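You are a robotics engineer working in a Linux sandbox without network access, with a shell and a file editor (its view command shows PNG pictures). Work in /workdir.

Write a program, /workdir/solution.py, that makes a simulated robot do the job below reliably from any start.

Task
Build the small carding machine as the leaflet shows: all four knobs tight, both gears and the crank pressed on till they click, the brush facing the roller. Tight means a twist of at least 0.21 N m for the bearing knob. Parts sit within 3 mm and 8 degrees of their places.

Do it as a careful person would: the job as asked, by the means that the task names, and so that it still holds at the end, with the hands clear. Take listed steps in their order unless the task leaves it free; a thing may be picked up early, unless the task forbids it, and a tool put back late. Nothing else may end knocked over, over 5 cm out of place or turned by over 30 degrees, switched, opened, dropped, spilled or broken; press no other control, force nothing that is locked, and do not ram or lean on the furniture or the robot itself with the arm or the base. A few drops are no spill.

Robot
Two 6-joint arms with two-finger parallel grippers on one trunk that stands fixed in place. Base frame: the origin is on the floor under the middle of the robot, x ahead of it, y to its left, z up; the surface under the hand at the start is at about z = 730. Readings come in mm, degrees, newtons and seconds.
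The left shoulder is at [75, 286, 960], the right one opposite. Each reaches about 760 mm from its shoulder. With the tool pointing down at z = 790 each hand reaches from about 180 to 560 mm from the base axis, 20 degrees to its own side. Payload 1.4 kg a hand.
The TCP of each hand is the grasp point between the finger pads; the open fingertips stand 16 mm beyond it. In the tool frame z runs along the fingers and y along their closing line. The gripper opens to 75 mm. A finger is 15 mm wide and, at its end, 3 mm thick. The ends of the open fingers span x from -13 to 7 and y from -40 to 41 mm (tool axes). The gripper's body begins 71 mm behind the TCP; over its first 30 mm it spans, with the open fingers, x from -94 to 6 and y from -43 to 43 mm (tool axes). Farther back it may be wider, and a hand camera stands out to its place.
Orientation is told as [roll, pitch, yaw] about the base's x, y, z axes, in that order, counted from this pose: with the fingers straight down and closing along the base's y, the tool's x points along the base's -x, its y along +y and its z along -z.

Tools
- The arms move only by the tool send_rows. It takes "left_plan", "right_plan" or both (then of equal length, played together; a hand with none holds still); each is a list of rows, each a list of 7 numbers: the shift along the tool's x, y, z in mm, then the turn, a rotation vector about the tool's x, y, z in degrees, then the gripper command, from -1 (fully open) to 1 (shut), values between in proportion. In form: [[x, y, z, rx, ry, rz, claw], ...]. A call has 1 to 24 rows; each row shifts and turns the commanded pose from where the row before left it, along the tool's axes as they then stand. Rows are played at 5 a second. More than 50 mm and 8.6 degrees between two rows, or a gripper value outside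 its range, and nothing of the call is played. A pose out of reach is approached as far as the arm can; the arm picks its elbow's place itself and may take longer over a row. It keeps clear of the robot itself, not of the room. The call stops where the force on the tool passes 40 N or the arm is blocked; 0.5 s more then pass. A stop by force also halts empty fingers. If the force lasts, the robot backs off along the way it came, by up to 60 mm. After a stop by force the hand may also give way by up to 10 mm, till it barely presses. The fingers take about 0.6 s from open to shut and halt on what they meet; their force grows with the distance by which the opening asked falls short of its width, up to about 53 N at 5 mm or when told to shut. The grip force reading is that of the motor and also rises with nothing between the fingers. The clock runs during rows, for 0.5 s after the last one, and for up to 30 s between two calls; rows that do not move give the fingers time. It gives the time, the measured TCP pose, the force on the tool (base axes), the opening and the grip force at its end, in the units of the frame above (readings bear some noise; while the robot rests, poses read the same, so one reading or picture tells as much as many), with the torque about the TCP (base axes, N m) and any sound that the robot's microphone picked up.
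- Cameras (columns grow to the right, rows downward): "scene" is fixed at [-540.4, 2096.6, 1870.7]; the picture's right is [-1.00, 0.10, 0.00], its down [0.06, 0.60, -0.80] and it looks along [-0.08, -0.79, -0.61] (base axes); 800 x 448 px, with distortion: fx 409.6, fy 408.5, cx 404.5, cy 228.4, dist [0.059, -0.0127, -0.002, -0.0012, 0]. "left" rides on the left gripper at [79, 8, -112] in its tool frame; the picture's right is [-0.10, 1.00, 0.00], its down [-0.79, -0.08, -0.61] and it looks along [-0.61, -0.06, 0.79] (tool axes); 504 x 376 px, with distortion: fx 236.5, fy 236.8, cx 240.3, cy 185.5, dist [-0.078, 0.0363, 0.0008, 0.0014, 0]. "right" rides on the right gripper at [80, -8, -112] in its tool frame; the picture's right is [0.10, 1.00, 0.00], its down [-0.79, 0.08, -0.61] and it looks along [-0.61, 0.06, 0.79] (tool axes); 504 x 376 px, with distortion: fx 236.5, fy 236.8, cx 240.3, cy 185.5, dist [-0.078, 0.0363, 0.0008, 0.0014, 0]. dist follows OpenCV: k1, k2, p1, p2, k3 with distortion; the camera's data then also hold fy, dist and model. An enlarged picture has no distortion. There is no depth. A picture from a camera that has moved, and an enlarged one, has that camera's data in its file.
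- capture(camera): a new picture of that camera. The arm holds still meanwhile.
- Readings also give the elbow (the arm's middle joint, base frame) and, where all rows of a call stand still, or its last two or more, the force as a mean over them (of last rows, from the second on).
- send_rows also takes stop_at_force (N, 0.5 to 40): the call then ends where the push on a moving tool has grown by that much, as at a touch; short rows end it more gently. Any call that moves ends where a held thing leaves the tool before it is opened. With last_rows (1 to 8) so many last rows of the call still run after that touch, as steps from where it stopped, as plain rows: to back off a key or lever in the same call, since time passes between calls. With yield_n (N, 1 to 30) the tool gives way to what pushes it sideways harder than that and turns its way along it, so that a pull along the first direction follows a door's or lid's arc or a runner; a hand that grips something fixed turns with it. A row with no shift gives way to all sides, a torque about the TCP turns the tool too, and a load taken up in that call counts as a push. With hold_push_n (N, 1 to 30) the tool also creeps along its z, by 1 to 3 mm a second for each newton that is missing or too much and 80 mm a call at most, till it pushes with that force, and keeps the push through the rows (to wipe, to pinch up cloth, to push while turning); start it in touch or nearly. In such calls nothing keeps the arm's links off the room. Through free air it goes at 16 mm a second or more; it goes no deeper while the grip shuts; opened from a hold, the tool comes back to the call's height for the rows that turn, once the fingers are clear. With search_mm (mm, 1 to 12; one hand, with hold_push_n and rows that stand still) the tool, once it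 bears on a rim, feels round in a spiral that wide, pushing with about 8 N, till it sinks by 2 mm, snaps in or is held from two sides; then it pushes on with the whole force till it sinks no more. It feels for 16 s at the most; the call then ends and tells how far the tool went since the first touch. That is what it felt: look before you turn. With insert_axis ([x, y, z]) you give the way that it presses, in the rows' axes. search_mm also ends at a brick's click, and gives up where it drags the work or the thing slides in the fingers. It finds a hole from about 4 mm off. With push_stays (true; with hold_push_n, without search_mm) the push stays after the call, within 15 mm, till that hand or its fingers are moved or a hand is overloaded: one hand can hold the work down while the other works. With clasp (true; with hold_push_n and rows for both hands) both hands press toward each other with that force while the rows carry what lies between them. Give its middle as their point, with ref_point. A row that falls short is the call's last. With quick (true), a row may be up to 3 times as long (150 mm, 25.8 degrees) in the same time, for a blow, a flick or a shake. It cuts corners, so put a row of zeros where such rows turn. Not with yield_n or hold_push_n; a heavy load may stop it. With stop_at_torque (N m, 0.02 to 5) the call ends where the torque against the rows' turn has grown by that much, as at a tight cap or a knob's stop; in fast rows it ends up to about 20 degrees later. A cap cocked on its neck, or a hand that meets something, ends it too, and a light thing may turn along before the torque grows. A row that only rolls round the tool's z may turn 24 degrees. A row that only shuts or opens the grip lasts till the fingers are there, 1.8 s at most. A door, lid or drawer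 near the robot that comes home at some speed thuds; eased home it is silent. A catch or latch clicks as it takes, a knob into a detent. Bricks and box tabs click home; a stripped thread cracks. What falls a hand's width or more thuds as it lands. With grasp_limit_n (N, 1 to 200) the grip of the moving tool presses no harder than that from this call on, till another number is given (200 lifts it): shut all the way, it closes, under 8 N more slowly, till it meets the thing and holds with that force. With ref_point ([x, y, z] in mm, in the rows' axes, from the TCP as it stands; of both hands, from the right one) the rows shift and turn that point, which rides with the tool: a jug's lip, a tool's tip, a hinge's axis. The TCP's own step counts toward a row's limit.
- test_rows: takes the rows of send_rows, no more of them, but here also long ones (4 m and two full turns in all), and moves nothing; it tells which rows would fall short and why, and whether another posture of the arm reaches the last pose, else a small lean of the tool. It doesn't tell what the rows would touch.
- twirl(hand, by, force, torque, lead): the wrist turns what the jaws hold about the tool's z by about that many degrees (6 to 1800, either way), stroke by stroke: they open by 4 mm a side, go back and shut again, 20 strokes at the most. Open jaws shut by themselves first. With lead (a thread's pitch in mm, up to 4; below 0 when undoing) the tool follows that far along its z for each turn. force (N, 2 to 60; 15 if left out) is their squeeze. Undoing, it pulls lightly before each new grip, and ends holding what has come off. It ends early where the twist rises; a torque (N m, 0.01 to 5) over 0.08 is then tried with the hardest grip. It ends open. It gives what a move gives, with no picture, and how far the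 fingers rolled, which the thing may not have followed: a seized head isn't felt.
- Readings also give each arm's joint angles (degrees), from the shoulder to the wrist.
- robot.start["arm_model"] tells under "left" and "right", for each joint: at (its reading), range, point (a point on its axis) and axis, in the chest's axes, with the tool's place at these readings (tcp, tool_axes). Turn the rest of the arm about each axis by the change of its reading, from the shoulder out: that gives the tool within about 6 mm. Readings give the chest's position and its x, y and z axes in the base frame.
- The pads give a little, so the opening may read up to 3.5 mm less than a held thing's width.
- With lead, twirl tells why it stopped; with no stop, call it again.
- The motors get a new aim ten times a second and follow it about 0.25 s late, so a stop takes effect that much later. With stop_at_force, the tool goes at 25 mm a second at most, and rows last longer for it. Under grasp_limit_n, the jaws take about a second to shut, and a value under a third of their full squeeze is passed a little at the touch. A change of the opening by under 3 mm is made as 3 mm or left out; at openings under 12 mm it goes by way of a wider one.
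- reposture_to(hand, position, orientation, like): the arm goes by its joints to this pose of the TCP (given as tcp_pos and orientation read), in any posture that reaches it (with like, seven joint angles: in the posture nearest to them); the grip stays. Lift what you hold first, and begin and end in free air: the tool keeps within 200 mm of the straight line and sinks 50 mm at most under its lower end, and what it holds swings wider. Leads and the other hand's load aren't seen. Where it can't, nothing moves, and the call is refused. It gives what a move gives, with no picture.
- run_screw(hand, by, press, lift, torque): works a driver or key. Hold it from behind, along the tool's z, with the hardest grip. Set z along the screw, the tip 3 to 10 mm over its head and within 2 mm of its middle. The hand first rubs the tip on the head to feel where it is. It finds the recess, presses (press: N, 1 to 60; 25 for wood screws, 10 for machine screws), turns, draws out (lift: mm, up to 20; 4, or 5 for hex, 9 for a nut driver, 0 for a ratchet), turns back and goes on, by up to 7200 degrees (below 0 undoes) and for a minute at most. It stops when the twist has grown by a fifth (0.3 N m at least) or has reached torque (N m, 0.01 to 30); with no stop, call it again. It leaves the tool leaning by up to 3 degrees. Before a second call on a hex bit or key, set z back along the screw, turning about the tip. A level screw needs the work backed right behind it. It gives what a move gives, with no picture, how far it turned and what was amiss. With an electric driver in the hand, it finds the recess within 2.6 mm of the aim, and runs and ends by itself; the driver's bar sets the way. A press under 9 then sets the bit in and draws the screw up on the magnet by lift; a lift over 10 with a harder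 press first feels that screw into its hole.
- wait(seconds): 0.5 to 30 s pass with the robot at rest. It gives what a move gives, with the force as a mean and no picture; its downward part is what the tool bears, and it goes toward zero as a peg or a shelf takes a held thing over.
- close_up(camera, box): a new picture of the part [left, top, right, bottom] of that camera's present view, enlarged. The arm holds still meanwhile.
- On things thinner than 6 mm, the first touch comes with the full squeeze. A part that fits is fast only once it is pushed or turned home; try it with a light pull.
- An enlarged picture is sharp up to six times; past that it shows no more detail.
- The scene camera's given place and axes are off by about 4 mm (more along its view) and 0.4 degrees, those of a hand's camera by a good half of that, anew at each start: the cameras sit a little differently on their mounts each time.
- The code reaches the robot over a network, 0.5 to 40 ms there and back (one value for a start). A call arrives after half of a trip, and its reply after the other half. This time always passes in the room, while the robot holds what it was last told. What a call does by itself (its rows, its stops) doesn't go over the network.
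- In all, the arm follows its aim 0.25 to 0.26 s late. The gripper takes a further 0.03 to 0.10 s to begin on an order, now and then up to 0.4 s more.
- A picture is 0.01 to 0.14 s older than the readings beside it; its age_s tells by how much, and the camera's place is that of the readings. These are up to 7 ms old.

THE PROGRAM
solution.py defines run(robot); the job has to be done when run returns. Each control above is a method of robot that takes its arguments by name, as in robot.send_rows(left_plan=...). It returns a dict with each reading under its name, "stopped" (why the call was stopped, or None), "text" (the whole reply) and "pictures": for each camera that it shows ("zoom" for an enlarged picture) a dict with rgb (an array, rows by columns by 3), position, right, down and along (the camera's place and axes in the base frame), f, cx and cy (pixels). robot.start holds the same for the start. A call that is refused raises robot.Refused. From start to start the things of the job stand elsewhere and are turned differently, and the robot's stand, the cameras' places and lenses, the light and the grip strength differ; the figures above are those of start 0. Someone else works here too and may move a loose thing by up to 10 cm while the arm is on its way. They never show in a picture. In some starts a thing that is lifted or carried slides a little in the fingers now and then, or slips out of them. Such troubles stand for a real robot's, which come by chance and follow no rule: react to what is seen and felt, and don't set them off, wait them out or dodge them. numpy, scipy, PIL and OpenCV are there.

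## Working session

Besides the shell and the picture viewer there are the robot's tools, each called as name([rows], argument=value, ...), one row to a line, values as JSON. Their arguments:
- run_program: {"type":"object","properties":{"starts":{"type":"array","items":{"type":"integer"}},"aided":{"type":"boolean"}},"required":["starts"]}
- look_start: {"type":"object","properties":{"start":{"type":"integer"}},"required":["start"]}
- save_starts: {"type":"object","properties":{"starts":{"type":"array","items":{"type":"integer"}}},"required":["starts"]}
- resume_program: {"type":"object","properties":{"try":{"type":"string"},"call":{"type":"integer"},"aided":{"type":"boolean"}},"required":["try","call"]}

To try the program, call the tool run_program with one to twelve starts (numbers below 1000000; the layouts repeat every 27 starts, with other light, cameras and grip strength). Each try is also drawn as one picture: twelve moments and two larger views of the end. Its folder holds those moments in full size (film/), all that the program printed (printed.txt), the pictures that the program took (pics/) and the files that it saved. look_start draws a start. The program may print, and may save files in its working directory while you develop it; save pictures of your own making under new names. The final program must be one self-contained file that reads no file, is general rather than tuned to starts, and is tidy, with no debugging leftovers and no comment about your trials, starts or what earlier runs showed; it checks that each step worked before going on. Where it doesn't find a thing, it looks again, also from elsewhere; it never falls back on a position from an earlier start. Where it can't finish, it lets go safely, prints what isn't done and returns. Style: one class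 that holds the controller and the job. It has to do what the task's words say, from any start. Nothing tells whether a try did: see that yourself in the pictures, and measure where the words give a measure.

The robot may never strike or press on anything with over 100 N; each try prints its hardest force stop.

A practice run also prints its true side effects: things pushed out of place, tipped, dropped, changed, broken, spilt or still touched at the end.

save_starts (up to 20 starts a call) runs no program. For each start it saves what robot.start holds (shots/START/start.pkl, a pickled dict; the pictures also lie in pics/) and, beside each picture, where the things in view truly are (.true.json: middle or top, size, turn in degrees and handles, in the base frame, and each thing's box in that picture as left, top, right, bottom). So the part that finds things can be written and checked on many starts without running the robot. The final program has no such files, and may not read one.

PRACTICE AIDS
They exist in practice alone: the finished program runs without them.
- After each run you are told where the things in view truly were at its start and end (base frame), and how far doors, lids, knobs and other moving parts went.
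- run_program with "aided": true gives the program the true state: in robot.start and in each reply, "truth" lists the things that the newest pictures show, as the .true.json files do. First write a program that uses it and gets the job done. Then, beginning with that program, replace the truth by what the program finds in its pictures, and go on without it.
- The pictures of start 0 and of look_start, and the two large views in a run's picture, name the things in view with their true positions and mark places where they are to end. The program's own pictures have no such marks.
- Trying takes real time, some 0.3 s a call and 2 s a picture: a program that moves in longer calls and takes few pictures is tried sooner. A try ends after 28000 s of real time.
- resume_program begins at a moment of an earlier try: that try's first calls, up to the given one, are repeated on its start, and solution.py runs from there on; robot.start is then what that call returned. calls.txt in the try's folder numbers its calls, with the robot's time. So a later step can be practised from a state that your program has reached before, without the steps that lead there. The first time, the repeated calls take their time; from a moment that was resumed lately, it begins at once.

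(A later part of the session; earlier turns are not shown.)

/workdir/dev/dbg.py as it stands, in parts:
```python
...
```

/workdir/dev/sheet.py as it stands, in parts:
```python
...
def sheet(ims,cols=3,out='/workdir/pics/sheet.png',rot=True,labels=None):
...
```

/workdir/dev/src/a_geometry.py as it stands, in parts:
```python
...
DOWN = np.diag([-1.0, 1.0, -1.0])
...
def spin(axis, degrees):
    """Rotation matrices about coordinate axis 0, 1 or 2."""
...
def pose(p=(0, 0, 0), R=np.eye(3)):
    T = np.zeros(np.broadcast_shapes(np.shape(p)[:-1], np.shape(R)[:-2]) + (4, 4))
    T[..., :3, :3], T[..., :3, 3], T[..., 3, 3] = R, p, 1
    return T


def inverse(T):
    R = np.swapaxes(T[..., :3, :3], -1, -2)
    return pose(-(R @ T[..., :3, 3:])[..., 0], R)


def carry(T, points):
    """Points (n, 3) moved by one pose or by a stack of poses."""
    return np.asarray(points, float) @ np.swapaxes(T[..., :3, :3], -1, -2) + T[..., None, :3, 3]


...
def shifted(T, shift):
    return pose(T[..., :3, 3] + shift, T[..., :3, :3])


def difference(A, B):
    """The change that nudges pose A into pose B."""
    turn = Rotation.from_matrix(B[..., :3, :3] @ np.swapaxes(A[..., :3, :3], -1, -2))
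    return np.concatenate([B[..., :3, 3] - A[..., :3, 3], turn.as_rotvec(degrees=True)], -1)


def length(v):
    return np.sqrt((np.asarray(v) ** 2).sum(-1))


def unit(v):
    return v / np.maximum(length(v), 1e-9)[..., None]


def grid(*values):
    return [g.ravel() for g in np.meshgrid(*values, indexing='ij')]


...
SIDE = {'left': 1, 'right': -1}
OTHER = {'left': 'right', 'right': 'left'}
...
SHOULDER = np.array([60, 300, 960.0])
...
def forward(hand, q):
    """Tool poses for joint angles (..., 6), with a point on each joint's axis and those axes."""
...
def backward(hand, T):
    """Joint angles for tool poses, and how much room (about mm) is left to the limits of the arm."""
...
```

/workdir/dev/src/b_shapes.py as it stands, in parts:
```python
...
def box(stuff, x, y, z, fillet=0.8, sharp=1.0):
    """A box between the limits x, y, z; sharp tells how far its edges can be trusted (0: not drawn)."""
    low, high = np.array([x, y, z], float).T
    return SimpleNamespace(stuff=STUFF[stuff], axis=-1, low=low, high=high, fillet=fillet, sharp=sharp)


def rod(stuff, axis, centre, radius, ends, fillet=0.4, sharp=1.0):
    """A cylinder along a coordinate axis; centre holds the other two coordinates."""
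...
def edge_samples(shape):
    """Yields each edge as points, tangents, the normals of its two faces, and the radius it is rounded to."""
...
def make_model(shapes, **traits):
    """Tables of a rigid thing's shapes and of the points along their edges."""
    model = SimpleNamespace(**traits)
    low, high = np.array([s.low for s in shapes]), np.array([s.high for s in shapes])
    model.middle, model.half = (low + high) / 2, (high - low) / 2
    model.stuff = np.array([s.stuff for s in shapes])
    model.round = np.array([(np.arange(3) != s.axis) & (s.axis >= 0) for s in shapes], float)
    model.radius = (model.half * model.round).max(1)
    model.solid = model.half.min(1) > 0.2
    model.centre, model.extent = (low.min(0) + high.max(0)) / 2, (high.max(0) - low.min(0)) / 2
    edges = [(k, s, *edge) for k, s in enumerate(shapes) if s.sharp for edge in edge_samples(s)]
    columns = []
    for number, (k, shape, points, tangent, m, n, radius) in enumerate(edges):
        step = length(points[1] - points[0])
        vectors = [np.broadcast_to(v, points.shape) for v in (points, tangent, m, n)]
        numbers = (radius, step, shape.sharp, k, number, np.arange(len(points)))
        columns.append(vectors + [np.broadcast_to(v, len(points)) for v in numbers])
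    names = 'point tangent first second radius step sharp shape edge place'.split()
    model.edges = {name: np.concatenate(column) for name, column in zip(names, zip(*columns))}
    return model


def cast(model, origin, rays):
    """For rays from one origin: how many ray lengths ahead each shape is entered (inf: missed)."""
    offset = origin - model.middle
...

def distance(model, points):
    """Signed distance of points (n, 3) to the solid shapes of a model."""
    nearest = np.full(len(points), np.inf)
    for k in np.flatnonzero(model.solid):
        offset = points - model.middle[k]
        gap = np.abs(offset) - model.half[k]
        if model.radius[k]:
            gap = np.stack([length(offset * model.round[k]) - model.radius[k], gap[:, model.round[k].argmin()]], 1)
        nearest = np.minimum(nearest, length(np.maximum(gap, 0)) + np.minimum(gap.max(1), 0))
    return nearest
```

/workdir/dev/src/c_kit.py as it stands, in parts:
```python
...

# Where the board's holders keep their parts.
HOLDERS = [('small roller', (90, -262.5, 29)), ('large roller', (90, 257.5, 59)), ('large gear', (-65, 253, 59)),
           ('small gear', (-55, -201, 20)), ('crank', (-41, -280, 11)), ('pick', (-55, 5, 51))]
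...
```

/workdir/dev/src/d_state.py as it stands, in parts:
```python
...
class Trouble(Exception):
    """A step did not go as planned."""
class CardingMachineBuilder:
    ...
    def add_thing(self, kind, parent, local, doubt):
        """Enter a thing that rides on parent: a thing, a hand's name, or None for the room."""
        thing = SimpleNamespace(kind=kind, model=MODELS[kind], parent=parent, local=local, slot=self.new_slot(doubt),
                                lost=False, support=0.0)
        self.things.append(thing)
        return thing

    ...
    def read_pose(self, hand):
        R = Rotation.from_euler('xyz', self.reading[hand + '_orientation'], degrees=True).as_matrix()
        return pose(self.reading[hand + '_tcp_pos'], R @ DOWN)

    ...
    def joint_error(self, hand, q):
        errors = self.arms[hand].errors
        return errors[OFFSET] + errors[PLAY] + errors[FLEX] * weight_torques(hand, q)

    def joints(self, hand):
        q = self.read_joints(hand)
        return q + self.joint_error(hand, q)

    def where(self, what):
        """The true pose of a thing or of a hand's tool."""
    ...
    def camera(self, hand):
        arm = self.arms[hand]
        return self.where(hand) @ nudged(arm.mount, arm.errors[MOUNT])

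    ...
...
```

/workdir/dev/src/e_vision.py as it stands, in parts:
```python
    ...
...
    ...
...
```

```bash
            thing.local = local

    def take_reading(self, reply):
        """Keep a move's readings. What was learned of a joint's play fades as that joint turns."""
        self.reading = reply
        for hand, arm in self.arms.items():
            q = self.read_joints(hand)
            travel = np.abs(q - arm.joints)
            keep = np.exp(-travel / 6 - travel.max() / 30)
            arm.joints = q
            play = np.arange(len(self.cov))[arm.slot][PLAY]
            arm.errors = arm.errors.copy()
            arm.errors[PLAY] *= keep
            self.cov[play] *= keep[:, None]
            self.cov[:, play] *= keep
            self.cov[play, play] += (1 - keep ** 2) * PLAY_DOUBT ** 2

E
cat > e_vision.py <<'E'
    # ------------------------------------------------------------ seeing

    def prepare_view(self, hand, picture):
        """A picture with its colours balanced on the board, and a mask of what the hands cover."""
        arm = self.arms[hand]
        rgb = picture['rgb'].astype(np.float32)
        tone = tones(rgb[::3, ::3] * arm.gain)
        board = length((tone - tones(BOARD_COLOUR)) / [0.7, 0.1, 0.13]) < 1
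        board &= tone[..., 1] < -0.01
        if board.mean() > 0.1:
            arm.gain = BOARD_COLOUR / np.percentile(rgb[::3, ::3][board], 60, axis=0)
        view = SimpleNamespace(hand=hand, rgb=(rgb * arm.gain).astype(np.float32), f=picture['f'], blurred={},
                               centre=np.array([picture['cx'], picture['cy']]), size=np.array(rgb.shape[1::-1]))
        view.covered = np.zeros(rgb.shape[:2], np.uint8)
        to_camera = inverse(self.camera(hand))
        for owner in SIDE:
            pieces = [carry(to_camera @ self.where(owner), p) for p in hand_outline(self.opening(owner))]
            if owner != hand:
                centres, radii = self.arm_spheres(owner, self.joints(owner))
                ring = spin(2, np.arange(0, 360, 45)) @ X
                pieces += [c + 1.1 * r * ring for c, r in zip(carry(to_camera, centres), radii) if c[2] > r]
            for piece in pieces:
                if piece[:, 2].max() > 10:
                    corners = self.project(view, np.maximum(piece, [-np.inf, -np.inf, 10]))
                    cv2.fillConvexPoly(view.covered, cv2.convexHull(corners.astype(np.int32)), 1)
        view.covered = cv2.dilate(view.covered, np.ones((5, 5), np.uint8))
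        return view

    @staticmethod
    def project(view, points):
        return view.f * points[..., :2] / np.maximum(points[..., 2:], 1) + view.centre

    @staticmethod
    def in_view(view, pixels):
        inside = ((pixels > 2) & (pixels < view.size - 3)).all(-1)
        column, row = np.moveaxis(np.where(inside[..., None], pixels, 0).astype(int), -1, 0)
        return inside & (view.covered[row, column] == 0)

    def first_hits(self, origin, rays, own=None, own_shapes=None, without=()):
        """How far along each ray the known things are met, and the stuff met there."""
        depth, stuff = np.full(len(rays), np.inf), np.full(len(rays), STUFF['any'])
        ways = unit(rays)
        for thing in self.things:
            if thing.lost or any(thing is t for t in without):
                continue
            T, model = self.where(thing), thing.model
            middle = carry(T, [model.centre])[0] - origin
            near = np.flatnonzero(middle @ middle - (ways @ middle) ** 2 < model.extent @ model.extent)
            if len(near):
                enter = cast(model, (origin - T[:3, 3]) @ T[:3, :3], rays[near] @ T[:3, :3])
                if thing is own:
                    enter[np.arange(len(near)), own_shapes[near]] = np.inf
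                first = enter.min(1)
                nearer = first < depth[near]
                depth[near[nearer]] = first[nearer]
                stuff[near[nearer]] = model.stuff[enter.argmin(1)[nearer]]
        return depth, stuff

    def outline(self, view, thing, spacing):
        """Points along the edges of a thing that the view should show, about spacing pixels apart."""
        camera, T, edges = self.camera(view.hand), self.where(thing), thing.model.edges
        relative = inverse(camera) @ T
        point = carry(relative, edges['point'])
        pixel = self.project(view, point)
        stride = np.maximum(spacing * point[:, 2] / view.f / edges['step'], 1)
        chosen = (point[:, 2] > 25) & ((edges['place'] + stride / 2) % stride < 1)
        chosen &= (np.abs(pixel - view.size / 2) < view.size).all(1)
        if not chosen.any():
            return None
        point, e = point[chosen], {name: column[chosen] for name, column in edges.items()}
        tangent, first, second = (e[name] @ relative[:3, :3].T for name in ('tangent', 'first', 'second'))
        sight = unit(point)
        outward = unit(np.cross(tangent, sight))
        outward *= np.where((outward * (first + second)).sum(1) < 0, -1, 1)[:, None]
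        facing = -np.stack([(first * sight).sum(1), (second * sight).sum(1)])
        limb, flat = length(first) == 0, e['radius'] == 0
        crease = (facing.min(0) > 0.08) & ~flat
        graze = np.where(limb, np.minimum(e['radius'] / length(point), 1), 0)[:, None]
        point = point + e['radius'][:, None] * np.where(crease[:, None], unit(first + second), outward - graze * sight)
        pixel = self.project(view, point)
        shown = (limb | flat | (facing.max(0) > 0.03)) & self.in_view(view, pixel)
        shown &= length(np.cross(tangent, sight)) > 0.15
        if not shown.any():
            return None
        point, tangent, outward, pixel, crease = (v[shown] for v in (point, tangent, outward, pixel, crease))
        e = {name: column[shown] for name, column in e.items()}
        scale = view.f / point[:, 2]
        beside = point + outward * (2 / scale + 0.2)[:, None]
        depth, behind = self.first_hits(camera[:3, 3], beside @ camera[:3, :3].T, thing, e['shape'])
        shown = (1 - depth) * length(point) < np.where(e['radius'] == 0, 0.6, 1.5) + 4 / scale
        way = unit(self.project(view, point + 0.1 * tangent) - pixel)
        normal = way[:, ::-1] * [1, -1]
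        normal *= np.sign(((self.project(view, beside) - pixel) * normal).sum(1))[:, None]
        gradient = np.c_[normal, -(normal * point[:, :2]).sum(1) / point[:, 2]] * scale[:, None] @ camera[:3, :3].T
        inner = thing.model.stuff[e['shape']]
        outer = np.where(crease, inner, behind)
        contrast = length((STUFF_TONE[inner] - STUFF_TONE[outer]) * [1, 1.5, 1.5])
        found = dict(pixel=pixel, normal=normal, scale=scale, inner=inner, outer=outer, edge=e['edge'],
                     sharp=e['sharp'], worth=np.minimum(e['sharp'] + 0.3, 1) * np.clip(0.25 + contrast, 0, 1),
                     lever=np.c_[gradient, np.cross(carry(camera, point), gradient)])
        return SimpleNamespace(**{name: v[shown] for name, v in found.items()}) if shown.sum() > 2 else None

    @staticmethod
    def edge_profiles(view, line, step):
        """How much the picture looks like each expected edge, at 41 places across it."""
        if step not in view.blurred:
            view.blurred[step] = cv2.GaussianBlur(view.rgb, (0, 0), max(0.6 * step, 0.5))
        across = np.arange(-24, 25)[:, None] * step * line.normal[:, None]
        colours = 0
        for aside in (-1.5, 0, 1.5):
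            at = (line.pixel + aside * max(step, 1) * line.normal[:, ::-1] * [1, -1])[:, None] + across
            at = at.astype(np.float32)
            colours = colours + cv2.remap(view.blurred[step], at[..., 0], at[..., 1], cv2.INTER_LINEAR,
                                          borderMode=cv2.BORDER_REPLICATE) / 3
        fine = step < 1
        slope = length(gaussian_filter1d(np.sqrt(colours + 8), 1.7 if fine else 1, axis=1, order=1))[:, 4:-4]
        slope *= 2 if fine else 1
        reach = 4 if fine else 2
        tone = tones(colours)
        inner = np.exp(-mismatch(tone[:, 4 - reach:45 - reach], line.inner[:, None]) / 8)
        outer = np.exp(-mismatch(tone[:, 4 + reach:45 + reach], line.outer[:, None]) / 8)
        likeness = slope ** 2 / (slope ** 2 + 0.3 ** 2) * (0.1 + 0.9 * inner) * (0.3 + 0.7 * outer)
        peak = np.zeros(slope.shape, bool)
        peak[:, 1:-1] = (slope[:, 1:-1] > slope[:, :-2]) & (slope[:, 1:-1] >= slope[:, 2:])
        peak &= slope > 0.4 * maximum_filter1d(slope, 9, axis=1)
        before, after = np.roll(slope, 1, 1), np.roll(slope, -1, 1)
        between = 0.5 * (before - after) / np.minimum(before - 2 * slope + after, -1e-6)
        return likeness * peak, (np.arange(-20, 21) + np.clip(between, -0.5, 0.5)) * step

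    def gather(self, views, things, spacing):
        """The outlines of things in views, each with the pixels it moves by per entry of the state."""
        lines = []
        for view in views:
            seeing = self.camera_sensitivity(view.hand)
            for thing in things:
                line = self.outline(view, thing, spacing)
                if line:
                    line.view, line.thing = view, thing
                    line.J = line.lever @ (self.sensitivity(thing) - seeing)
                    lines.append(line)
        return lines

    def rough_fit(self, lines, step, start):
        """The change of state, among those the filter finds plausible, that lays most edges on the picture's."""
        J, worth = (np.concatenate([getattr(line, name) for line in lines]) for name in ('J', 'worth'))
        likeness = np.concatenate([self.edge_profiles(line.view, line, step)[0] for line in lines])
        used = np.flatnonzero(J.any(0))
        values, vectors = np.linalg.eigh(self.cov[np.ix_(used, used)])
        root = vectors * np.sqrt(np.maximum(values, 0))
        moves = J[:, used] @ root
        power, ways = np.linalg.eigh(moves.T @ moves / len(J))
        power, ways = np.sqrt(np.maximum(power[-10:], 1e-9)) / step, ways[:, -10:]
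        moves = moves @ ways / step
        origin = ways.T @ np.linalg.lstsq(root, start[used], rcond=1e-6)[0]
        best, rows = np.zeros((1, len(power))), 41 * np.arange(len(J))
        for spread, blur in ((9, 3), (4, 2.5), (2.5, 2), (1.5, 1.5), (1, 1.2), (0.6, 1), (0.3, 1)):
            score = gaussian_filter1d(likeness, blur, axis=1, mode='constant') * 2.5 * blur
            score = np.minimum(score, 1)
            score = (score - score.mean(1, keepdims=True)) * worth[:, None]
            score[:, [0, -1]] = 0
            jitter = self.random.normal(size=(400, len(power))) * np.minimum(spread / power, 0.35 * np.sqrt(spread))
            tries = np.r_[best, best[self.random.integers(len(best), size=400)] + jitter]
            places = np.clip(np.rint(tries @ moves.T).astype(int) + 20, 0, 40)
            merit = score.ravel()[rows + places].sum(1) - 0.004 * worth.sum() * ((tries + origin) ** 2).sum(1)
            best = tries[np.argsort(-merit)[:25]]
        change = np.zeros(len(self.cov))
        change[used] = root @ ways @ best[0]
        return change

    def fine_fit(self, lines, start, widths):
        """Least squares on the nearest edges. Gives the change of state and the information gained."""
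        J, sharp, scale = (np.concatenate([getattr(line, name) for line in lines]) for name in ('J', 'sharp', 'scale'))
        likeness, place = map(np.concatenate, zip(*[self.edge_profiles(line.view, line, 0.5) for line in lines]))
        edge = np.concatenate([1000 * k + line.edge for k, line in enumerate(lines)])
        owner = edge // 1000
        change, rows, used = np.zeros(len(self.cov)), np.arange(len(J)), np.flatnonzero(J.any(0))
        flaw = (0.3 ** 2 + (0.15 * scale) ** 2) / sharp ** 2
        trust = np.ones(len(lines))
        for width in widths:
            tolerance = np.sqrt(width ** 2 + flaw)[:, None]
            fit = likeness * np.exp(-0.5 * ((place - (J @ change)[:, None]) / tolerance) ** 2)
            nearest = fit.argmax(1)
            hit = fit[rows, nearest]
            for k, line in enumerate(lines):
                line.mass, line.hits = line.worth.sum(), line.worth @ np.minimum(hit[owner == k] / 0.5, 1)
                trust[k] = np.clip((line.hits / line.mass - 0.25) / 0.2, 0.02, 1)
            hit = np.minimum(hit / 0.5, 1) ** 2 * trust[owner]
            weight = hit / (0.5 ** 2 + (1 + np.bincount(edge, hit)[edge] / 3) * flaw)
            weighted = J[:, used].T * weight
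            information = weighted @ J[:, used]
            pull = weighted @ place[rows, nearest] + information @ start[used]
            gain = self.cov[:, used] @ np.linalg.inv(np.eye(len(used)) + information @ self.cov[np.ix_(used, used)])
            change = gain @ pull - start
        return change, gain @ information @ self.cov[used]

    def match(self, views, things):
        """Fit things to views together. Gives the share of their edges that was found, and how many were due."""
        lines = self.gather(views, things, 12)
        if not lines:
            return 0.0, 0.0
        J = np.concatenate([line.J for line in lines])
        spread = np.percentile(np.sqrt(((J @ self.cov) * J).sum(1)), 80)
        total = np.zeros(len(self.cov))
        steps = [s for s in (4, 2, 1) if spread > 3.5 * s] + [0.5] * int(spread > 1.5)
        for step in steps:
            change = self.rough_fit(lines, step, total)
            self.correct(change)
            total += change
            lines = self.gather(views, things, 9) or lines
        for widths in ((2.5, 2, 1.5), (1.5, 1, 1)):
            lines = self.gather(views, things, 5) or lines
            change, learned = self.fine_fit(lines, total, widths)
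            self.correct(change)
            total += change
        self.cov = self.cov - (learned + learned.T) / 2
        for thing in things:
            own = [line for line in lines if line.thing is thing]
            thing.mass = sum(line.mass for line in own)
            thing.support = sum(line.hits for line in own) / max(thing.mass, 1e-9)
        mass = sum(line.mass for line in lines)
        return sum(line.hits for line in lines) / mass, mass

    def doubt(self, thing):
        """How far (mm) a thing's outline may be off on its parent."""
        variance = np.diag(self.cov)[thing.slot]
        return np.sqrt(variance[:3].sum() + variance[3:].sum() * np.radians(length(thing.model.extent)) ** 2 / 3)

    def absorb(self, views):
        """Update all beliefs by new views: first on what is well known, then thing by thing."""
        present = [t for t in self.things if not t.lost]
        for thing in present:
            thing.support = thing.mass = 0.0
        firm = [t for t in present if t.parent is None or (self.doubt(t) < 3 and not isinstance(t.parent, str))]
        for group in [firm] + [[t] for t in present if not any(t is f for f in firm)]:
            before = self.snapshot()
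            support, mass = self.match(views, group)
            if support < 0.4 or mass < 5:
                self.restore(before)

E
cat > f_tmp.py <<'E'
    def arm_spheres(self, hand, q):
        tool, points, _ = forward(hand, q)
        return np.r_[carry(tool, [[-44, 0, -110], [-44, 0, -150], [-44, 0, -190], [85, 0, -122]]), points[3:5]], np.array([45, 45, 45, 20, 50, 50.])
E
cat > ../build.py <<'E'
import glob,os
src=''.join(open(f).read() for f in sorted(glob.glob('/workdir/dev/src/*.py')))
open('/workdir/dev/job.py','w').write(src)
E
cat > ../dbg.py <<'E'
import sys,pickle,time,os,types
sys.path.insert(0,'/workdir/dev')
import job
from job import *
from sheet import sheet
np.set_printoptions(precision=2,suppress=True,linewidth=170)
def overlay(b,view,things=None,z=1,text=''):
    im=cv2.resize(np.clip(view.rgb,0,255).astype(np.uint8)[...,::-1],None,fx=z,fy=z)
    cs,_=cv2.findContours(cv2.resize(view.covered,None,fx=z,fy=z),cv2.RETR_LIST,cv2.CHAIN_APPROX_NONE);cv2.drawContours(im,cs,-1,(120,0,120),1)
    for t in things or [t for t in b.things if not t.lost]:
        l=b.outline(view,t,3/z)
        if l is None: continue
        lk,pl=b.edge_profiles(view,l,.5);hit=(lk*(np.abs(pl)<1.5)).max(1)
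        for u,h in zip(l.pixel,hit):
            im[int((u[1]+.5)*z),int((u[0]+.5)*z)]=(255,255,0) if h>.25 else (255,0,255)
    im=np.ascontiguousarray(im[::-1,::-1]);cv2.putText(im,text,(4,im.shape[0]-6),0,.45,(0,255,255),1)
    return im
E
cd ..; python3 build.py; cat > t1.py <<'E'
from dbg import *
from kin import R2ori
shots=pickle.load(open('/workdir/runs/008_start4/shots.pkl','rb'))
st=pickle.load(open('/workdir/shots/4/start.pkl','rb'))
b=CardingMachineBuilder(types.SimpleNamespace(start=st))
print(b.arms['left'].mount,b.arms['right'].mount)
b.bench=b.add_thing('bench',None,pose([390,-30,739]),[10,10,1,.1,.1,1])
b.frame=b.add_thing('frame',b.bench,pose([95,-15,0]),[1,1,.1,.05,.05,.3])
for k,p in HOLDERS: b.add_thing(k,b.bench,pose(p),[.7,.7,.3,1,1,1])
ims=[]
for p in shots:
    if 'dist' in p: continue
    h=p['hand'];r=dict(b.reading);T=p['tool'];r[h+'_tcp_pos']=T[:3,3];r[h+'_orientation']=R2ori(T[:3,:3]);r[h+'_joint angles']=np.insert(backward(h,T)[0],2,0)
    if h=='left':
        T=pose([150,-400,1000],DOWN);h2='right';r[h2+'_tcp_pos']=T[:3,3];r[h2+'_orientation']=R2ori(T[:3,:3]);r[h2+'_joint angles']=np.insert(backward(h2,T)[0],2,0)
    else:
        T=pose([150,400,1000],DOWN);h2='left';r[h2+'_tcp_pos']=T[:3,3];r[h2+'_orientation']=R2ori(T[:3,:3]);r[h2+'_joint angles']=np.insert(backward(h2,T)[0],2,0)
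    b.take_reading(r);t0=time.time();v=b.prepare_view(h,p);b.absorb([v])
    print(h,'%.1fs'%(time.time()-t0),' '.join('%s %.2f/%d'%(t.kind,t.support,t.mass) for t in b.things if t.mass>3),b.arms[h].errors[:12])
    ims.append(overlay(b,v))
sheet(ims[:12],4,rot=False)
E
python3 t1.py
```

```text
[[  -0.1    -0.79   -0.61   79.23]
 [   1.     -0.08   -0.06    8.03]
 [   0.     -0.61    0.79 -111.99]
 [   0.      0.      0.      1.  ]] [[   0.1    -0.79   -0.61   79.59]
 [   1.      0.08    0.06   -8.31]
 [   0.     -0.61    0.79 -112.51]
 [   0.      0.      0.      1.  ]]
right 0.2s bench 0.25/41 frame 0.73/461 large roller 0.46/48 [ 0.09  0.    0.   -1.42 -1.4   0.57  0.    0.    0.   -0.03 -0.04  0.02]
right 0.1s frame 0.72/475 [ 0.65 -0.22  0.31 -1.28 -1.06  1.38  0.02 -0.01  0.    0.12 -0.01  0.03]
right 0.1s bench 0.89/18 frame 0.64/405 large roller 0.66/13 [ 0.78  0.05  0.02 -1.3  -0.78  1.5   0.16  0.02  0.04 -0.13  0.39 -0.1 ]
right 0.1s bench 0.42/138 frame 0.38/31 small roller 0.61/123 [ 0.69  0.22 -0.8  -0.99 -0.84  1.51  0.02 -0.07 -0.03  0.09 -0.17 -0.28]
right 0.1s bench 0.32/151 small roller 0.54/144 [ 0.6   0.47 -1.06 -0.8  -0.86  1.5  -0.    0.03 -0.05  0.08  0.23  0.15]
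right 0.1s bench 0.52/179 frame 0.80/45 small roller 0.50/18 small gear 0.44/72 crank 0.57/87 [ 0.69  1.09 -0.59 -1.13 -1.01  1.42  0.03  0.17  0.01 -0.25 -0.45 -0.54]
right 0.2s bench 0.40/178 frame 0.43/19 small roller 0.40/27 small gear 0.38/52 crank 0.41/110 washer 0.70/13 washer 0.75/33 washer 0.61/49 washer 0.49/56 [ 0.42 -0.25  0.47 -1.52 -1.19  1.19  0.01 -0.08  0.28 -0.03 -0.11 -0.2 ]
right 0.1s bench 0.54/194 frame 0.52/45 small gear 0.37/55 crank 0.57/28 washer 0.72/55 washer 0.65/43 [ 0.36 -1.48  1.4  -1.83 -1.17  1.18 -0.08  0.04  0.14 -0.24 -0.01  0.13]
right 0.1s bench 0.57/52 washer 0.62/70 washer 0.64/74 washer 0.68/74 [ 0.36 -1.21  0.92 -1.77 -1.23  1.13  0.18 -0.14 -0.13  0.06 -0.3   0.11]
right 0.1s bench 0.31/67 frame 0.63/15 small roller 0.49/37 [ 0.39 -1.21  1.14 -1.94 -1.22  1.13  0.04  0.34  0.08 -0.36  0.02 -0.12]
right 0.1s bench 0.51/166 small roller 0.51/51 [ 0.31 -1.19  1.13 -1.9  -1.2   1.01  0.   -0.11  0.13 -0.31  0.3   0.07]
left 0.2s bench 0.43/145 frame 0.79/401 small roller 0.47/50 [ 0.82 -1.47  2.03 -3.99 -1.09 -1.89  0.01 -0.01  0.02 -0.07 -0.03 -0.05]
left 0.2s bench 0.32/10 frame 0.79/429 [ 0.86 -1.38  1.52 -3.25 -1.   -1.71 -0.22 -0.01 -0.22  0.19 -0.24 -0.32]
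left 0.1s bench 0.40/94 frame 0.79/175 large roller 0.68/163 [ 1.17  2.29 -3.55 -0.2  -1.23 -2.38  0.13  0.09 -0.54  0.57  0.13  0.12]
left 0.2s bench 0.27/91 frame 0.71/172 large roller 0.57/175 [ 0.84  2.06 -3.28 -0.4  -1.64 -2.75  0.07 -0.11  0.13 -0.1  -0.08 -0.03]
left 0.1s bench 0.74/148 frame 0.86/83 large roller 0.65/82 large gear 0.35/134 [ 0.73  0.98 -2.27 -0.85 -1.57 -2.5  -0.37  0.    0.02 -0.05 -0.16 -0.13]
left 0.1s bench 0.62/135 frame 0.57/67 large roller 0.70/79 large gear 0.51/100 [ 0.86  1.09 -2.62 -0.76 -1.42 -2.58  0.19 -0.14 -0.15  0.2   0.39 -0.09]
left 0.1s bench 0.91/101 frame 0.76/54 pick 0.35/11 [ 1.07  1.4  -2.19 -0.98 -1.27 -2.5   0.34  0.17  0.38 -0.38  0.69  0.47]
left 0.1s bench 0.77/171 large roller 0.67/56 large gear 0.53/47 [ 1.09  2.   -2.89 -1.07 -1.46 -2.65 -0.45  0.03 -0.2  -0.13 -0.84  0.01]
left 0.1s bench 0.51/26 [ 1.09  2.06 -2.61 -1.07 -1.48 -2.63 -0.02  0.06  0.13  0.15 -0.33  0.22]
```

View /workdir/pics/sheet.png

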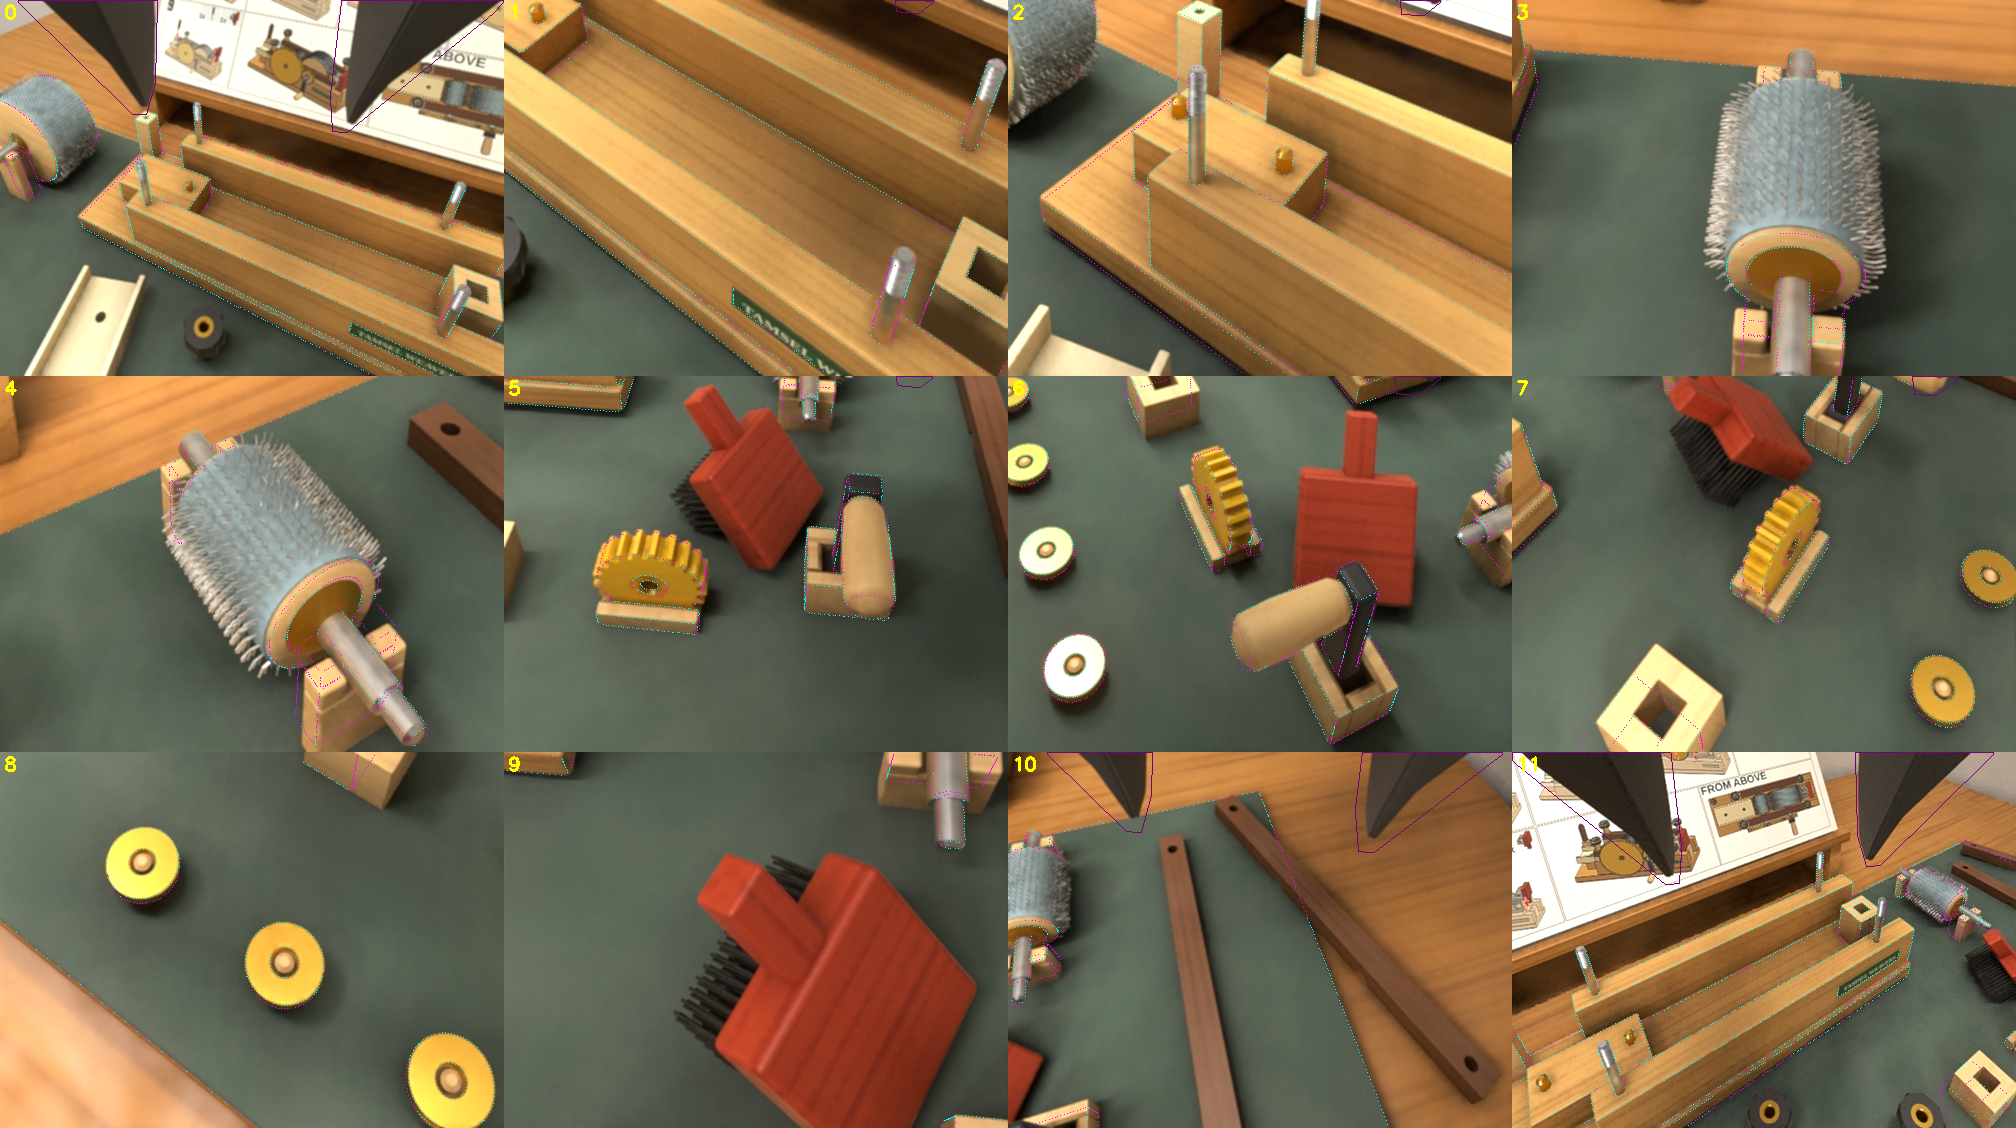

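```bash
cd /workdir/dev/src; rm f_tmp.py; python3 - <<'E'
import re
s=open('a_geometry.py').read()
s=s.rstrip()+'''


def hand_spheres():
    """Spheres (x, y, z, radius, finger side) that fill a shut hand in its tool frame."""
    rows = [(14, 1.8, (-5, 0, 5)), (7, 2.4, (-10, -3, 4.5)), (-1, 3.2, (-17, -7, 4)), (-10, 4.2, (-24, -15, -6, 3)),
            (-22, 6.5, (-33, -21, -10, 1)), (-36, 9.5, (-43, -28, -14, -2)), (-52, 12.5, (-50, -35, -20, -5))]
    spheres = [(x, side * r, z, r, side) for z, r, xs in rows for x in xs for side in (1, -1)]
    spheres += [(x, side * 6, -63, 13, side) for x in (-82, -66) for side in (1, -1)]
    spheres += [(x, y, -78, 16, 0) for x in (-79, -55, -31, -8) for y in (-29, 0, 29)]
    spheres += [(-44, 0, z, 32, 0) for z in (-110, -140, -170, -195)] + [(-81, 0, -102, 19, 0)]
    spheres += [(x, 0, -125, 12, 0) for x in (0, 20, 40, 60)] + [(89, y, -122, 17, 0) for y in (-8, 8)]
    return np.array(spheres, float)


HAND_SPHERES = hand_spheres()


def arm_spheres(hand, q):
    """Centres and radii of spheres round the links, from the wrist back to the shoulder."""
    _, points, axes = forward(hand, q)
    shoulder, elbow, wrist, centre = (points[..., k, :] for k in (1, 2, 3, 4))
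    centres = [centre + 72 * SIDE[hand] * axes[..., 4, :]] + [wrist + s * (centre - wrist) for s in (0, 0.6)]
    centres += [wrist + s * (elbow - wrist) for s in (0.25, 0.5, 0.75, 1)]
    centres += [elbow + s * (shoulder - elbow) for s in (0.25, 0.5, 0.75)]
    return np.stack(centres, -2), np.array([44, 44, 44, 42, 45, 50, 55, 50, 50, 50.0])


'''
open('a_geometry.py','w').write(s)
s=open('b_shapes.py').read()
s=s.replace("""    model.edges = {name: np.concatenate(column) for name, column in zip(names, zip(*columns))}
""","""    model.edges = {name: np.concatenate(column) for name, column in zip(names, zip(*columns))}
    model.hull = np.concatenate([
        (points + radius * (m + n))[np.unique(np.linspace(0, len(points) - 1, len(points) // 10 + 2).astype(int))]
        for s, solid in zip(shapes, model.solid) if solid for points, _, m, n, radius in edge_samples(s) if m.any()])
    model.hull = model.hull[np.unique(np.rint(model.hull / 2), axis=0, return_index=True)[1]]
""")
s=s.replace('''def distance(model, points):
    """Signed distance of points (n, 3) to the solid shapes of a model."""
    nearest = np.full(len(points), np.inf)
    for k in np.flatnonzero(model.solid):
        offset = points - model.middle[k]
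        gap = np.abs(offset) - model.half[k]
        if model.radius[k]:
            gap = np.stack([length(offset * model.round[k]) - model.radius[k], gap[:, model.round[k].argmin()]], 1)
        nearest = np.minimum(nearest, length(np.maximum(gap, 0)) + np.minimum(gap.max(1), 0))
    return nearest
''','''def distance(model, points, beyond=90.0):
    """Signed distance of points (n, 3) to the solid shapes of a model, as far as it is less than beyond."""
    nearest = np.full(len(points), beyond)
    x, y, z = np.ascontiguousarray(points.T)
    for k in np.flatnonzero(model.solid):
        middle, half = model.middle[k], model.half[k]
        near = np.flatnonzero((np.abs(z - middle[2]) < half[2] + beyond) & (np.abs(y - middle[1]) < half[1] + beyond)
                              & (np.abs(x - middle[0]) < half[0] + beyond))
        offset = points[near] - middle
        gap = np.abs(offset) - half
        if model.radius[k]:
            gap = np.stack([length(offset * model.round[k]) - model.radius[k], gap[:, model.round[k].argmin()]], 1)
        nearest[near] = np.minimum(nearest[near], length(np.maximum(gap, 0)) + np.minimum(gap.max(1), 0))
    return nearest
''')
open('b_shapes.py','w').write(s)
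s=open('e_vision.py').read()
s=s.replace("""                centres, radii = self.arm_spheres(owner, self.joints(owner))
""","""                centres, radii = self.arm_shape(owner, self.joints(owner), bulk_only=True)
""")
s=s.replace("edge=e['edge'],\n","edge=e['edge'], shape=e['shape'], point=carry(camera, point),\n")
open('e_vision.py','w').write(s)
s=open('c_kit.py').read()
s=s.replace("""# Where the board's""","""TRUNK = make_model([rod('any', 2, (0, 0), 75, (0, 1800)), box('any', (-60, 105), (-350, 350), (860, 960))])

# Where the board's""")
open('c_kit.py','w').write(s)
E
cat > g_motion.py <<'E'
    # ------------------------------------------------------------ keeping clear

    def arm_shape(self, hand, q, opening=None, bulk_only=False):
        """Centres (..., n, 3) and radii of spheres that fill an arm and its hand."""
        spheres = HAND_SPHERES[HAND_SPHERES[:, 2] < -90] if bulk_only else HAND_SPHERES
        opening = self.opening(hand) if opening is None else opening
        local = spheres[:, :3] + np.multiply.outer(opening, spheres[:, 4:] * Y / 2)
        links, radii = arm_spheres(hand, q)
        return np.concatenate([carry(forward(hand, q)[0], local), links], -2), np.r_[spheres[:, 3], radii]

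    def gaps(self, centres, radii, without=(), beyond=30.0):
        """The least distance from each set of spheres (m, n, 3) to the things on the bench."""
        points, radii = centres.reshape(-1, 3), np.broadcast_to(radii, centres.shape[:-1]).ravel()
        gap = np.full(len(points), beyond)
        for thing in self.things:
            if thing.lost or any(thing is t for t in without):
                continue
            model = thing.model
            local = carry(inverse(self.where(thing)), points)
            near = (np.abs(local - model.centre) - model.extent).max(1) < radii + beyond
            for size in (radii <= 13, radii > 13):
                chosen = np.flatnonzero(near & size)
                if len(chosen):
                    found = distance(model, local[chosen], beyond + radii[chosen].max()) - radii[chosen]
                    gap[chosen] = np.minimum(gap[chosen], found)
        return gap.reshape(centres.shape[:-1]).min(-1)

    def arms_gap(self, centres, radii, other_centres, other_radii):
        """The least distance from each set of spheres (m, n, 3) to one other set."""
        gap = np.full(len(centres), np.inf)
        for centre, radius in zip(other_centres, other_radii):
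            gap = np.minimum(gap, (length(centres - centre) - radii).min(-1) - radius)
        return gap

    def clearance(self, hand, q, opening=None, without=(), with_load=False, mind_other=False, beyond=30.0):
        """The room left round an arm at each of the joint angles q (m, 6)."""
        load = self.arms[hand].load
        centres, radii = self.arm_shape(hand, q, opening)
        count = len(HAND_SPHERES) + 3
        trunk = distance(TRUNK, centres[:, count - 26:count].reshape(-1, 3)).reshape(len(q), -1)
        gap = (trunk - radii[count - 26:count]).min(1)
        if load and with_load:
            centres = np.concatenate([centres, carry(forward(hand, q)[0] @ load.local, load.model.hull)], 1)
            radii = np.pad(radii, (0, len(load.model.hull)))
        skipped = [*without, load] + ([] if mind_other else [self.arms[OTHER[hand]].load])
        gap = np.minimum(gap, self.gaps(centres, radii, skipped, beyond))
        if mind_other:
            other = self.arm_shape(OTHER[hand], self.joints(OTHER[hand]))
            near = (length(other[0][:, None] - centres.reshape(-1, 3)[::7]).min(1) < 170) & (other[1] > 4)
            gap = np.minimum(gap, self.arms_gap(centres, radii, other[0][near], other[1][near]) - 10)
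        return gap

    def route(self, hand, goal, margin=22.0):
        """Joint angles to pass on the way to goal, such that arm and load keep clear of everything."""
        start = self.joints(hand)
        ends = forward(hand, [start, goal])[0]
        end_gaps = self.clearance(hand, np.array([start, goal]), with_load=True, mind_other=True)
        stops = [start, goal, self.rest_joints(hand)]
        for T, rise, back in itertools.product(ends, (35, 80, 140, 210), (0, 0.6)):
            inward = unit((SHOULDER * [1, SIDE[hand], 1] - T[:3, 3]) * [1, 1, 0])
            q, room = backward(hand, shifted(T, rise * (Z + back * inward)))
            stops += [q] if room > 2 else []
        for T, back in itertools.product(ends, (40, 90)):
            q, room = backward(hand, T @ pose(-back * Z))
            stops += [q] if room > 2 else []
        for share in self.random.uniform(size=20):
            q = start + share * (goal - start) + self.random.normal(size=6) * 18 - [0, 20, 0, 0, 0, 0]
            stops += [q] if backward(hand, forward(hand, q)[0])[1] > 10 and q[2] > 25 else []
        stops = np.array(stops)
        roomy = self.clearance(hand, stops, with_load=True, mind_other=True) > margin
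        vias = [k for k in range(2, len(stops)) if roomy[k]]
        cost = length((stops[:, None] - stops) * [1.5, 1.5, 1.2, 0.8, 0.8, 0.5]) + 8
        ways = [(0, *via, 1) for count in (0, 1, 2) for via in itertools.permutations(vias, count)]
        ways += [(0, a, 2, b, 1) for a, b in itertools.permutations(vias[1:], 2) if roomy[2]]
        ways.sort(key=lambda way: cost[way[:-1], way[1:]].sum())
        free = {}

        def passable(a, b):
            if (a, b) not in free:
                q = np.linspace(stops[a], stops[b], int(cost[a, b] / 2.5) + 2)
                tools = forward(hand, q)[0]
                need = np.full(len(q), margin)
                for end, gap in zip(ends, end_gaps):
                    need = np.minimum(need, gap - 1 + 0.15 * length(tools[:, :3, 3] - end[:3, 3]))
                free[a, b] = (self.clearance(hand, q, with_load=True, mind_other=True, beyond=margin + 1) > need).all()
            return free[a, b]

        for way in ways:
            legs = list(zip(way, way[1:]))
            if len(free) < 150 and all(free.get(leg, True) for leg in legs) and all(passable(*leg) for leg in legs):
                return stops[list(way)]
        raise Trouble(f'no clear way for the {hand} arm')

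    @staticmethod
    def rest_joints(hand):
        return backward(hand, pose([270, SIDE[hand] * 320, 1010], spin(1, -15) @ DOWN))[0]

    # ------------------------------------------------------------ moving

    def as_read(self, hand, q):
        """The joint readings at which the arm truly stands at q."""
        return q - self.joint_error(hand, q - self.joint_error(hand, q))

    def play(self, hand, aims, **options):
        """Command a run of poses. Gives False where the robot ended it early."""
        arm = self.arms[hand]
        for first in range(0, len(aims), 24):
            chunk = np.asarray(aims[first:first + 24])
            steps = inverse(np.concatenate([[arm.aim], chunk[:-1]])) @ chunk
            rows = np.c_[steps[:, :3, 3], Rotation.from_matrix(steps[:, :3, :3]).as_rotvec(degrees=True),
                         np.full(len(steps), arm.claw)]
            self.take_reading(self.robot.send_rows(**{hand + '_plan': rows.tolist()}, **options))
            arm.aim = chunk[-1]
            if self.reading['stopped'] or 'out of reach' in self.reading['text']:
                arm.aim = self.read_pose(hand)
                return False
        return True

    def follow(self, hand, stops, pace=1.0):
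        """Go through true joint angles in straight joint moves, easing in and out."""
        stops = [backward(hand, self.arms[hand].aim)[0]] + [self.as_read(hand, q) for q in stops]
        q = np.concatenate([np.linspace(a, b, 40, endpoint=False) for a, b in zip(stops, stops[1:])] + [stops[-1:]])
        tools = forward(hand, q)[0]
        steps = difference(tools[:-1], tools[1:])
        effort = np.maximum.reduce([length(steps[:, :3]) / 36, length(steps[:, 3:]) / 7.5,
                                    np.abs(np.diff(q, axis=0)).max(1) / 8]) / pace
        done = np.r_[0, np.cumsum(effort + 1e-9)]
        speeds = np.ones(int(done[-1]) + 3)
        speeds[[0, -2, -1]] = 0.5, 0.5, 0.2
        marks = np.cumsum(speeds) / speeds.sum() * done[-1]
        return self.play(hand, forward(hand, np.array([np.interp(marks, done, joint) for joint in q.T]).T)[0])

    def travel(self, hand, goal):
        if not self.follow(hand, self.route(hand, goal)[1:]):
            raise Trouble(f'the {hand} arm was stopped on its way')

    def snap(self, hand, points=None, least=90):
        """A view from a hand's camera, enlarged to just hold the given points."""
        lens = self.arms[hand].lens
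        size = np.array(lens['rgb'].shape[1::-1])
        low, high = np.zeros(2), size
        if points is not None:
            seen = carry(inverse(self.camera(hand)), points)
            pixels = lens['f'] * seen[:, :2] / np.maximum(seen[:, 2:], 20) + [lens['cx'], lens['cy']]
            pixels = np.clip(pixels, 0, size)
            half = size / 2 * np.clip(((np.ptp(pixels, axis=0) + 24) / size).max(), least / size[0], 1)
            middle = np.clip((pixels.min(0) + pixels.max(0)) / 2, half, size - half)
            low, high = middle - half, middle + half
        reply = self.robot.close_up(camera=hand, box=[int(round(v)) for v in (*low, *high)])
        return self.prepare_view(hand, reply['pictures']['zoom'])

    def viewpoints(self, hand, target, ranges, slants=(15, 30, 45, 60)):
        """Reachable joint angles from which the hand's camera has target in the free part of its picture."""
        away, bearing, slant, roll = grid(ranges, np.arange(0, 360, 20), slants, (-60, -30, 0, 30, 60))
        R = spin(2, bearing) @ spin(1, -slant) @ DOWN @ spin(2, roll) @ spin(1, 17)
        sight = R @ spin(1, -17) @ Z
        tools = pose(target - away[:, None] * sight - R @ self.arms[hand].mount[:3, 3], R)
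        q, room = backward(hand, tools)
        q, sight = q[room > 20], sight[room > 20]
        clear = self.clearance(hand, q, with_load=True, mind_other=True) > 25 if len(q) else []
        return q[clear], sight[clear]

E
cd ..; python3 build.py; cat > /workdir/solution.py <<'E'
import sys;sys.path.insert(0,'/workdir/dev')
from dbg import *
from truth import things as tt,offset
def run(robot):
    b=CardingMachineBuilder(robot);log=[];o=offset(22)
    b.bench=b.add_thing('bench',None,pose(o+[540,-30,739]),[3,3,1,.1,.1,.3])
    b.frame=b.add_thing('frame',b.bench,pose([95,-15,0]),[1,1,.1,.05,.05,.3])
    for k,p in HOLDERS: b.add_thing(k,b.bench,pose(p),[.7,.7,.3,1,1,1])
    K=np.array([540,-30,739.])
    def add(k,p,R=np.eye(3)): return b.add_thing(k,b.bench,pose(np.array(p)-K,R),[1.5,1.5,1,1,1,1])
    add('block',[545,328,747],spin(2,90));add('block',[524,424,744],spin(2,171+90));add('cap',[545,-436,746],spin(2,90));add('cap',[545,-388,746],spin(2,90))
    add('chute',[464,95,739],spin(2,88));add('brush',[485,-143,764]);add('knob',[360,-179,730]);add('knob',[414,196,739]);add('knob',[503,-73,739])
    init=[(t.kind,t.local) for t in b.things]
    P=b.play
    def play(h,aims,**k):
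        ok=P(h,aims,**k);log.append(('move',h,np.array(aims),{k:v for k,v in b.reading.items() if k!='pictures'}));return ok
    b.play=play
    C=robot.close_up
    class R: 
        send_rows=robot.send_rows
        def close_up(camera,box):
            r=C(camera=camera,box=box);log.append(('pic',camera,r['pictures']['zoom'],r.get('truth')));return r
    b.robot=R
    for h in SIDE: b.absorb([b.snap(h)])
    for h in SIDE: b.travel(h,b.rest_joints(h))
    T={'right':[(635,-45,800,150),(595,-153,820,60),(635,-170,790,50),(485,-143,790,45),(485,-143,790,45),(485,-310,780,45),(485,-310,780,45),(485,-231,760,35),(620,-292,768,65),(620,-292,768,65),(410,-145,750,40),(503,-73,755,25),(503,-73,755,25),(485,-25,800,55),(500,-400,746,100),(635,-45,800,150),(635,63,800,80),(635,-100,800,90)],
       'left':[(635,-45,800,150),(635,100,790,60),(635,100,790,60),(620,227,798,80),(620,227,798,80),(475,223,798,65),(464,95,749,60),(464,95,749,60),(414,196,755,25),(490,328,747,70),(485,-25,800,55),(485,-143,790,45),(635,-45,800,150),(635,-130,800,80),(635,0,800,90)]}
    rng=np.random.default_rng(1);ims=[]
    for h in ('right','left'):
        for x,y,z,r in T[h]:
            tg=o+[x,y,z];q,s=b.viewpoints(h,tg,(200,250,300) if r>60 else (190,230),(20,35,50,65))
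            for k in rng.permutation(len(q))[:2]:
                try: b.travel(h,q[k])
                except Trouble as e: print(e,b.reading['text'][-400:]);continue
                r_=robot.wait(seconds=.5);b.take_reading(r_);log.append(('wait',h,None,dict(r_)))
                v=b.snap(h,tg+np.r_[np.eye(3),-np.eye(3)]*r*.8);w=b.snap(h,tg+np.r_[np.eye(3),-np.eye(3)]*150)
                b.absorb([w]);b.absorb([v])
                print(h,len(q),' '.join('%s %.2f/%d'%(t.kind,t.support,t.mass) for t in b.things if t.mass>10),b.arms[h].errors[:6])
                ims.append(overlay(b,v))
        b.travel(h,b.rest_joints(h))
    pickle.dump((robot.start,init,log),open('log.pkl','wb'))
    for i in range(0,len(ims),12): sheet(ims[i:i+12],4,f's{i//12}.png',rot=False)
E
```

```text
(no output)
```

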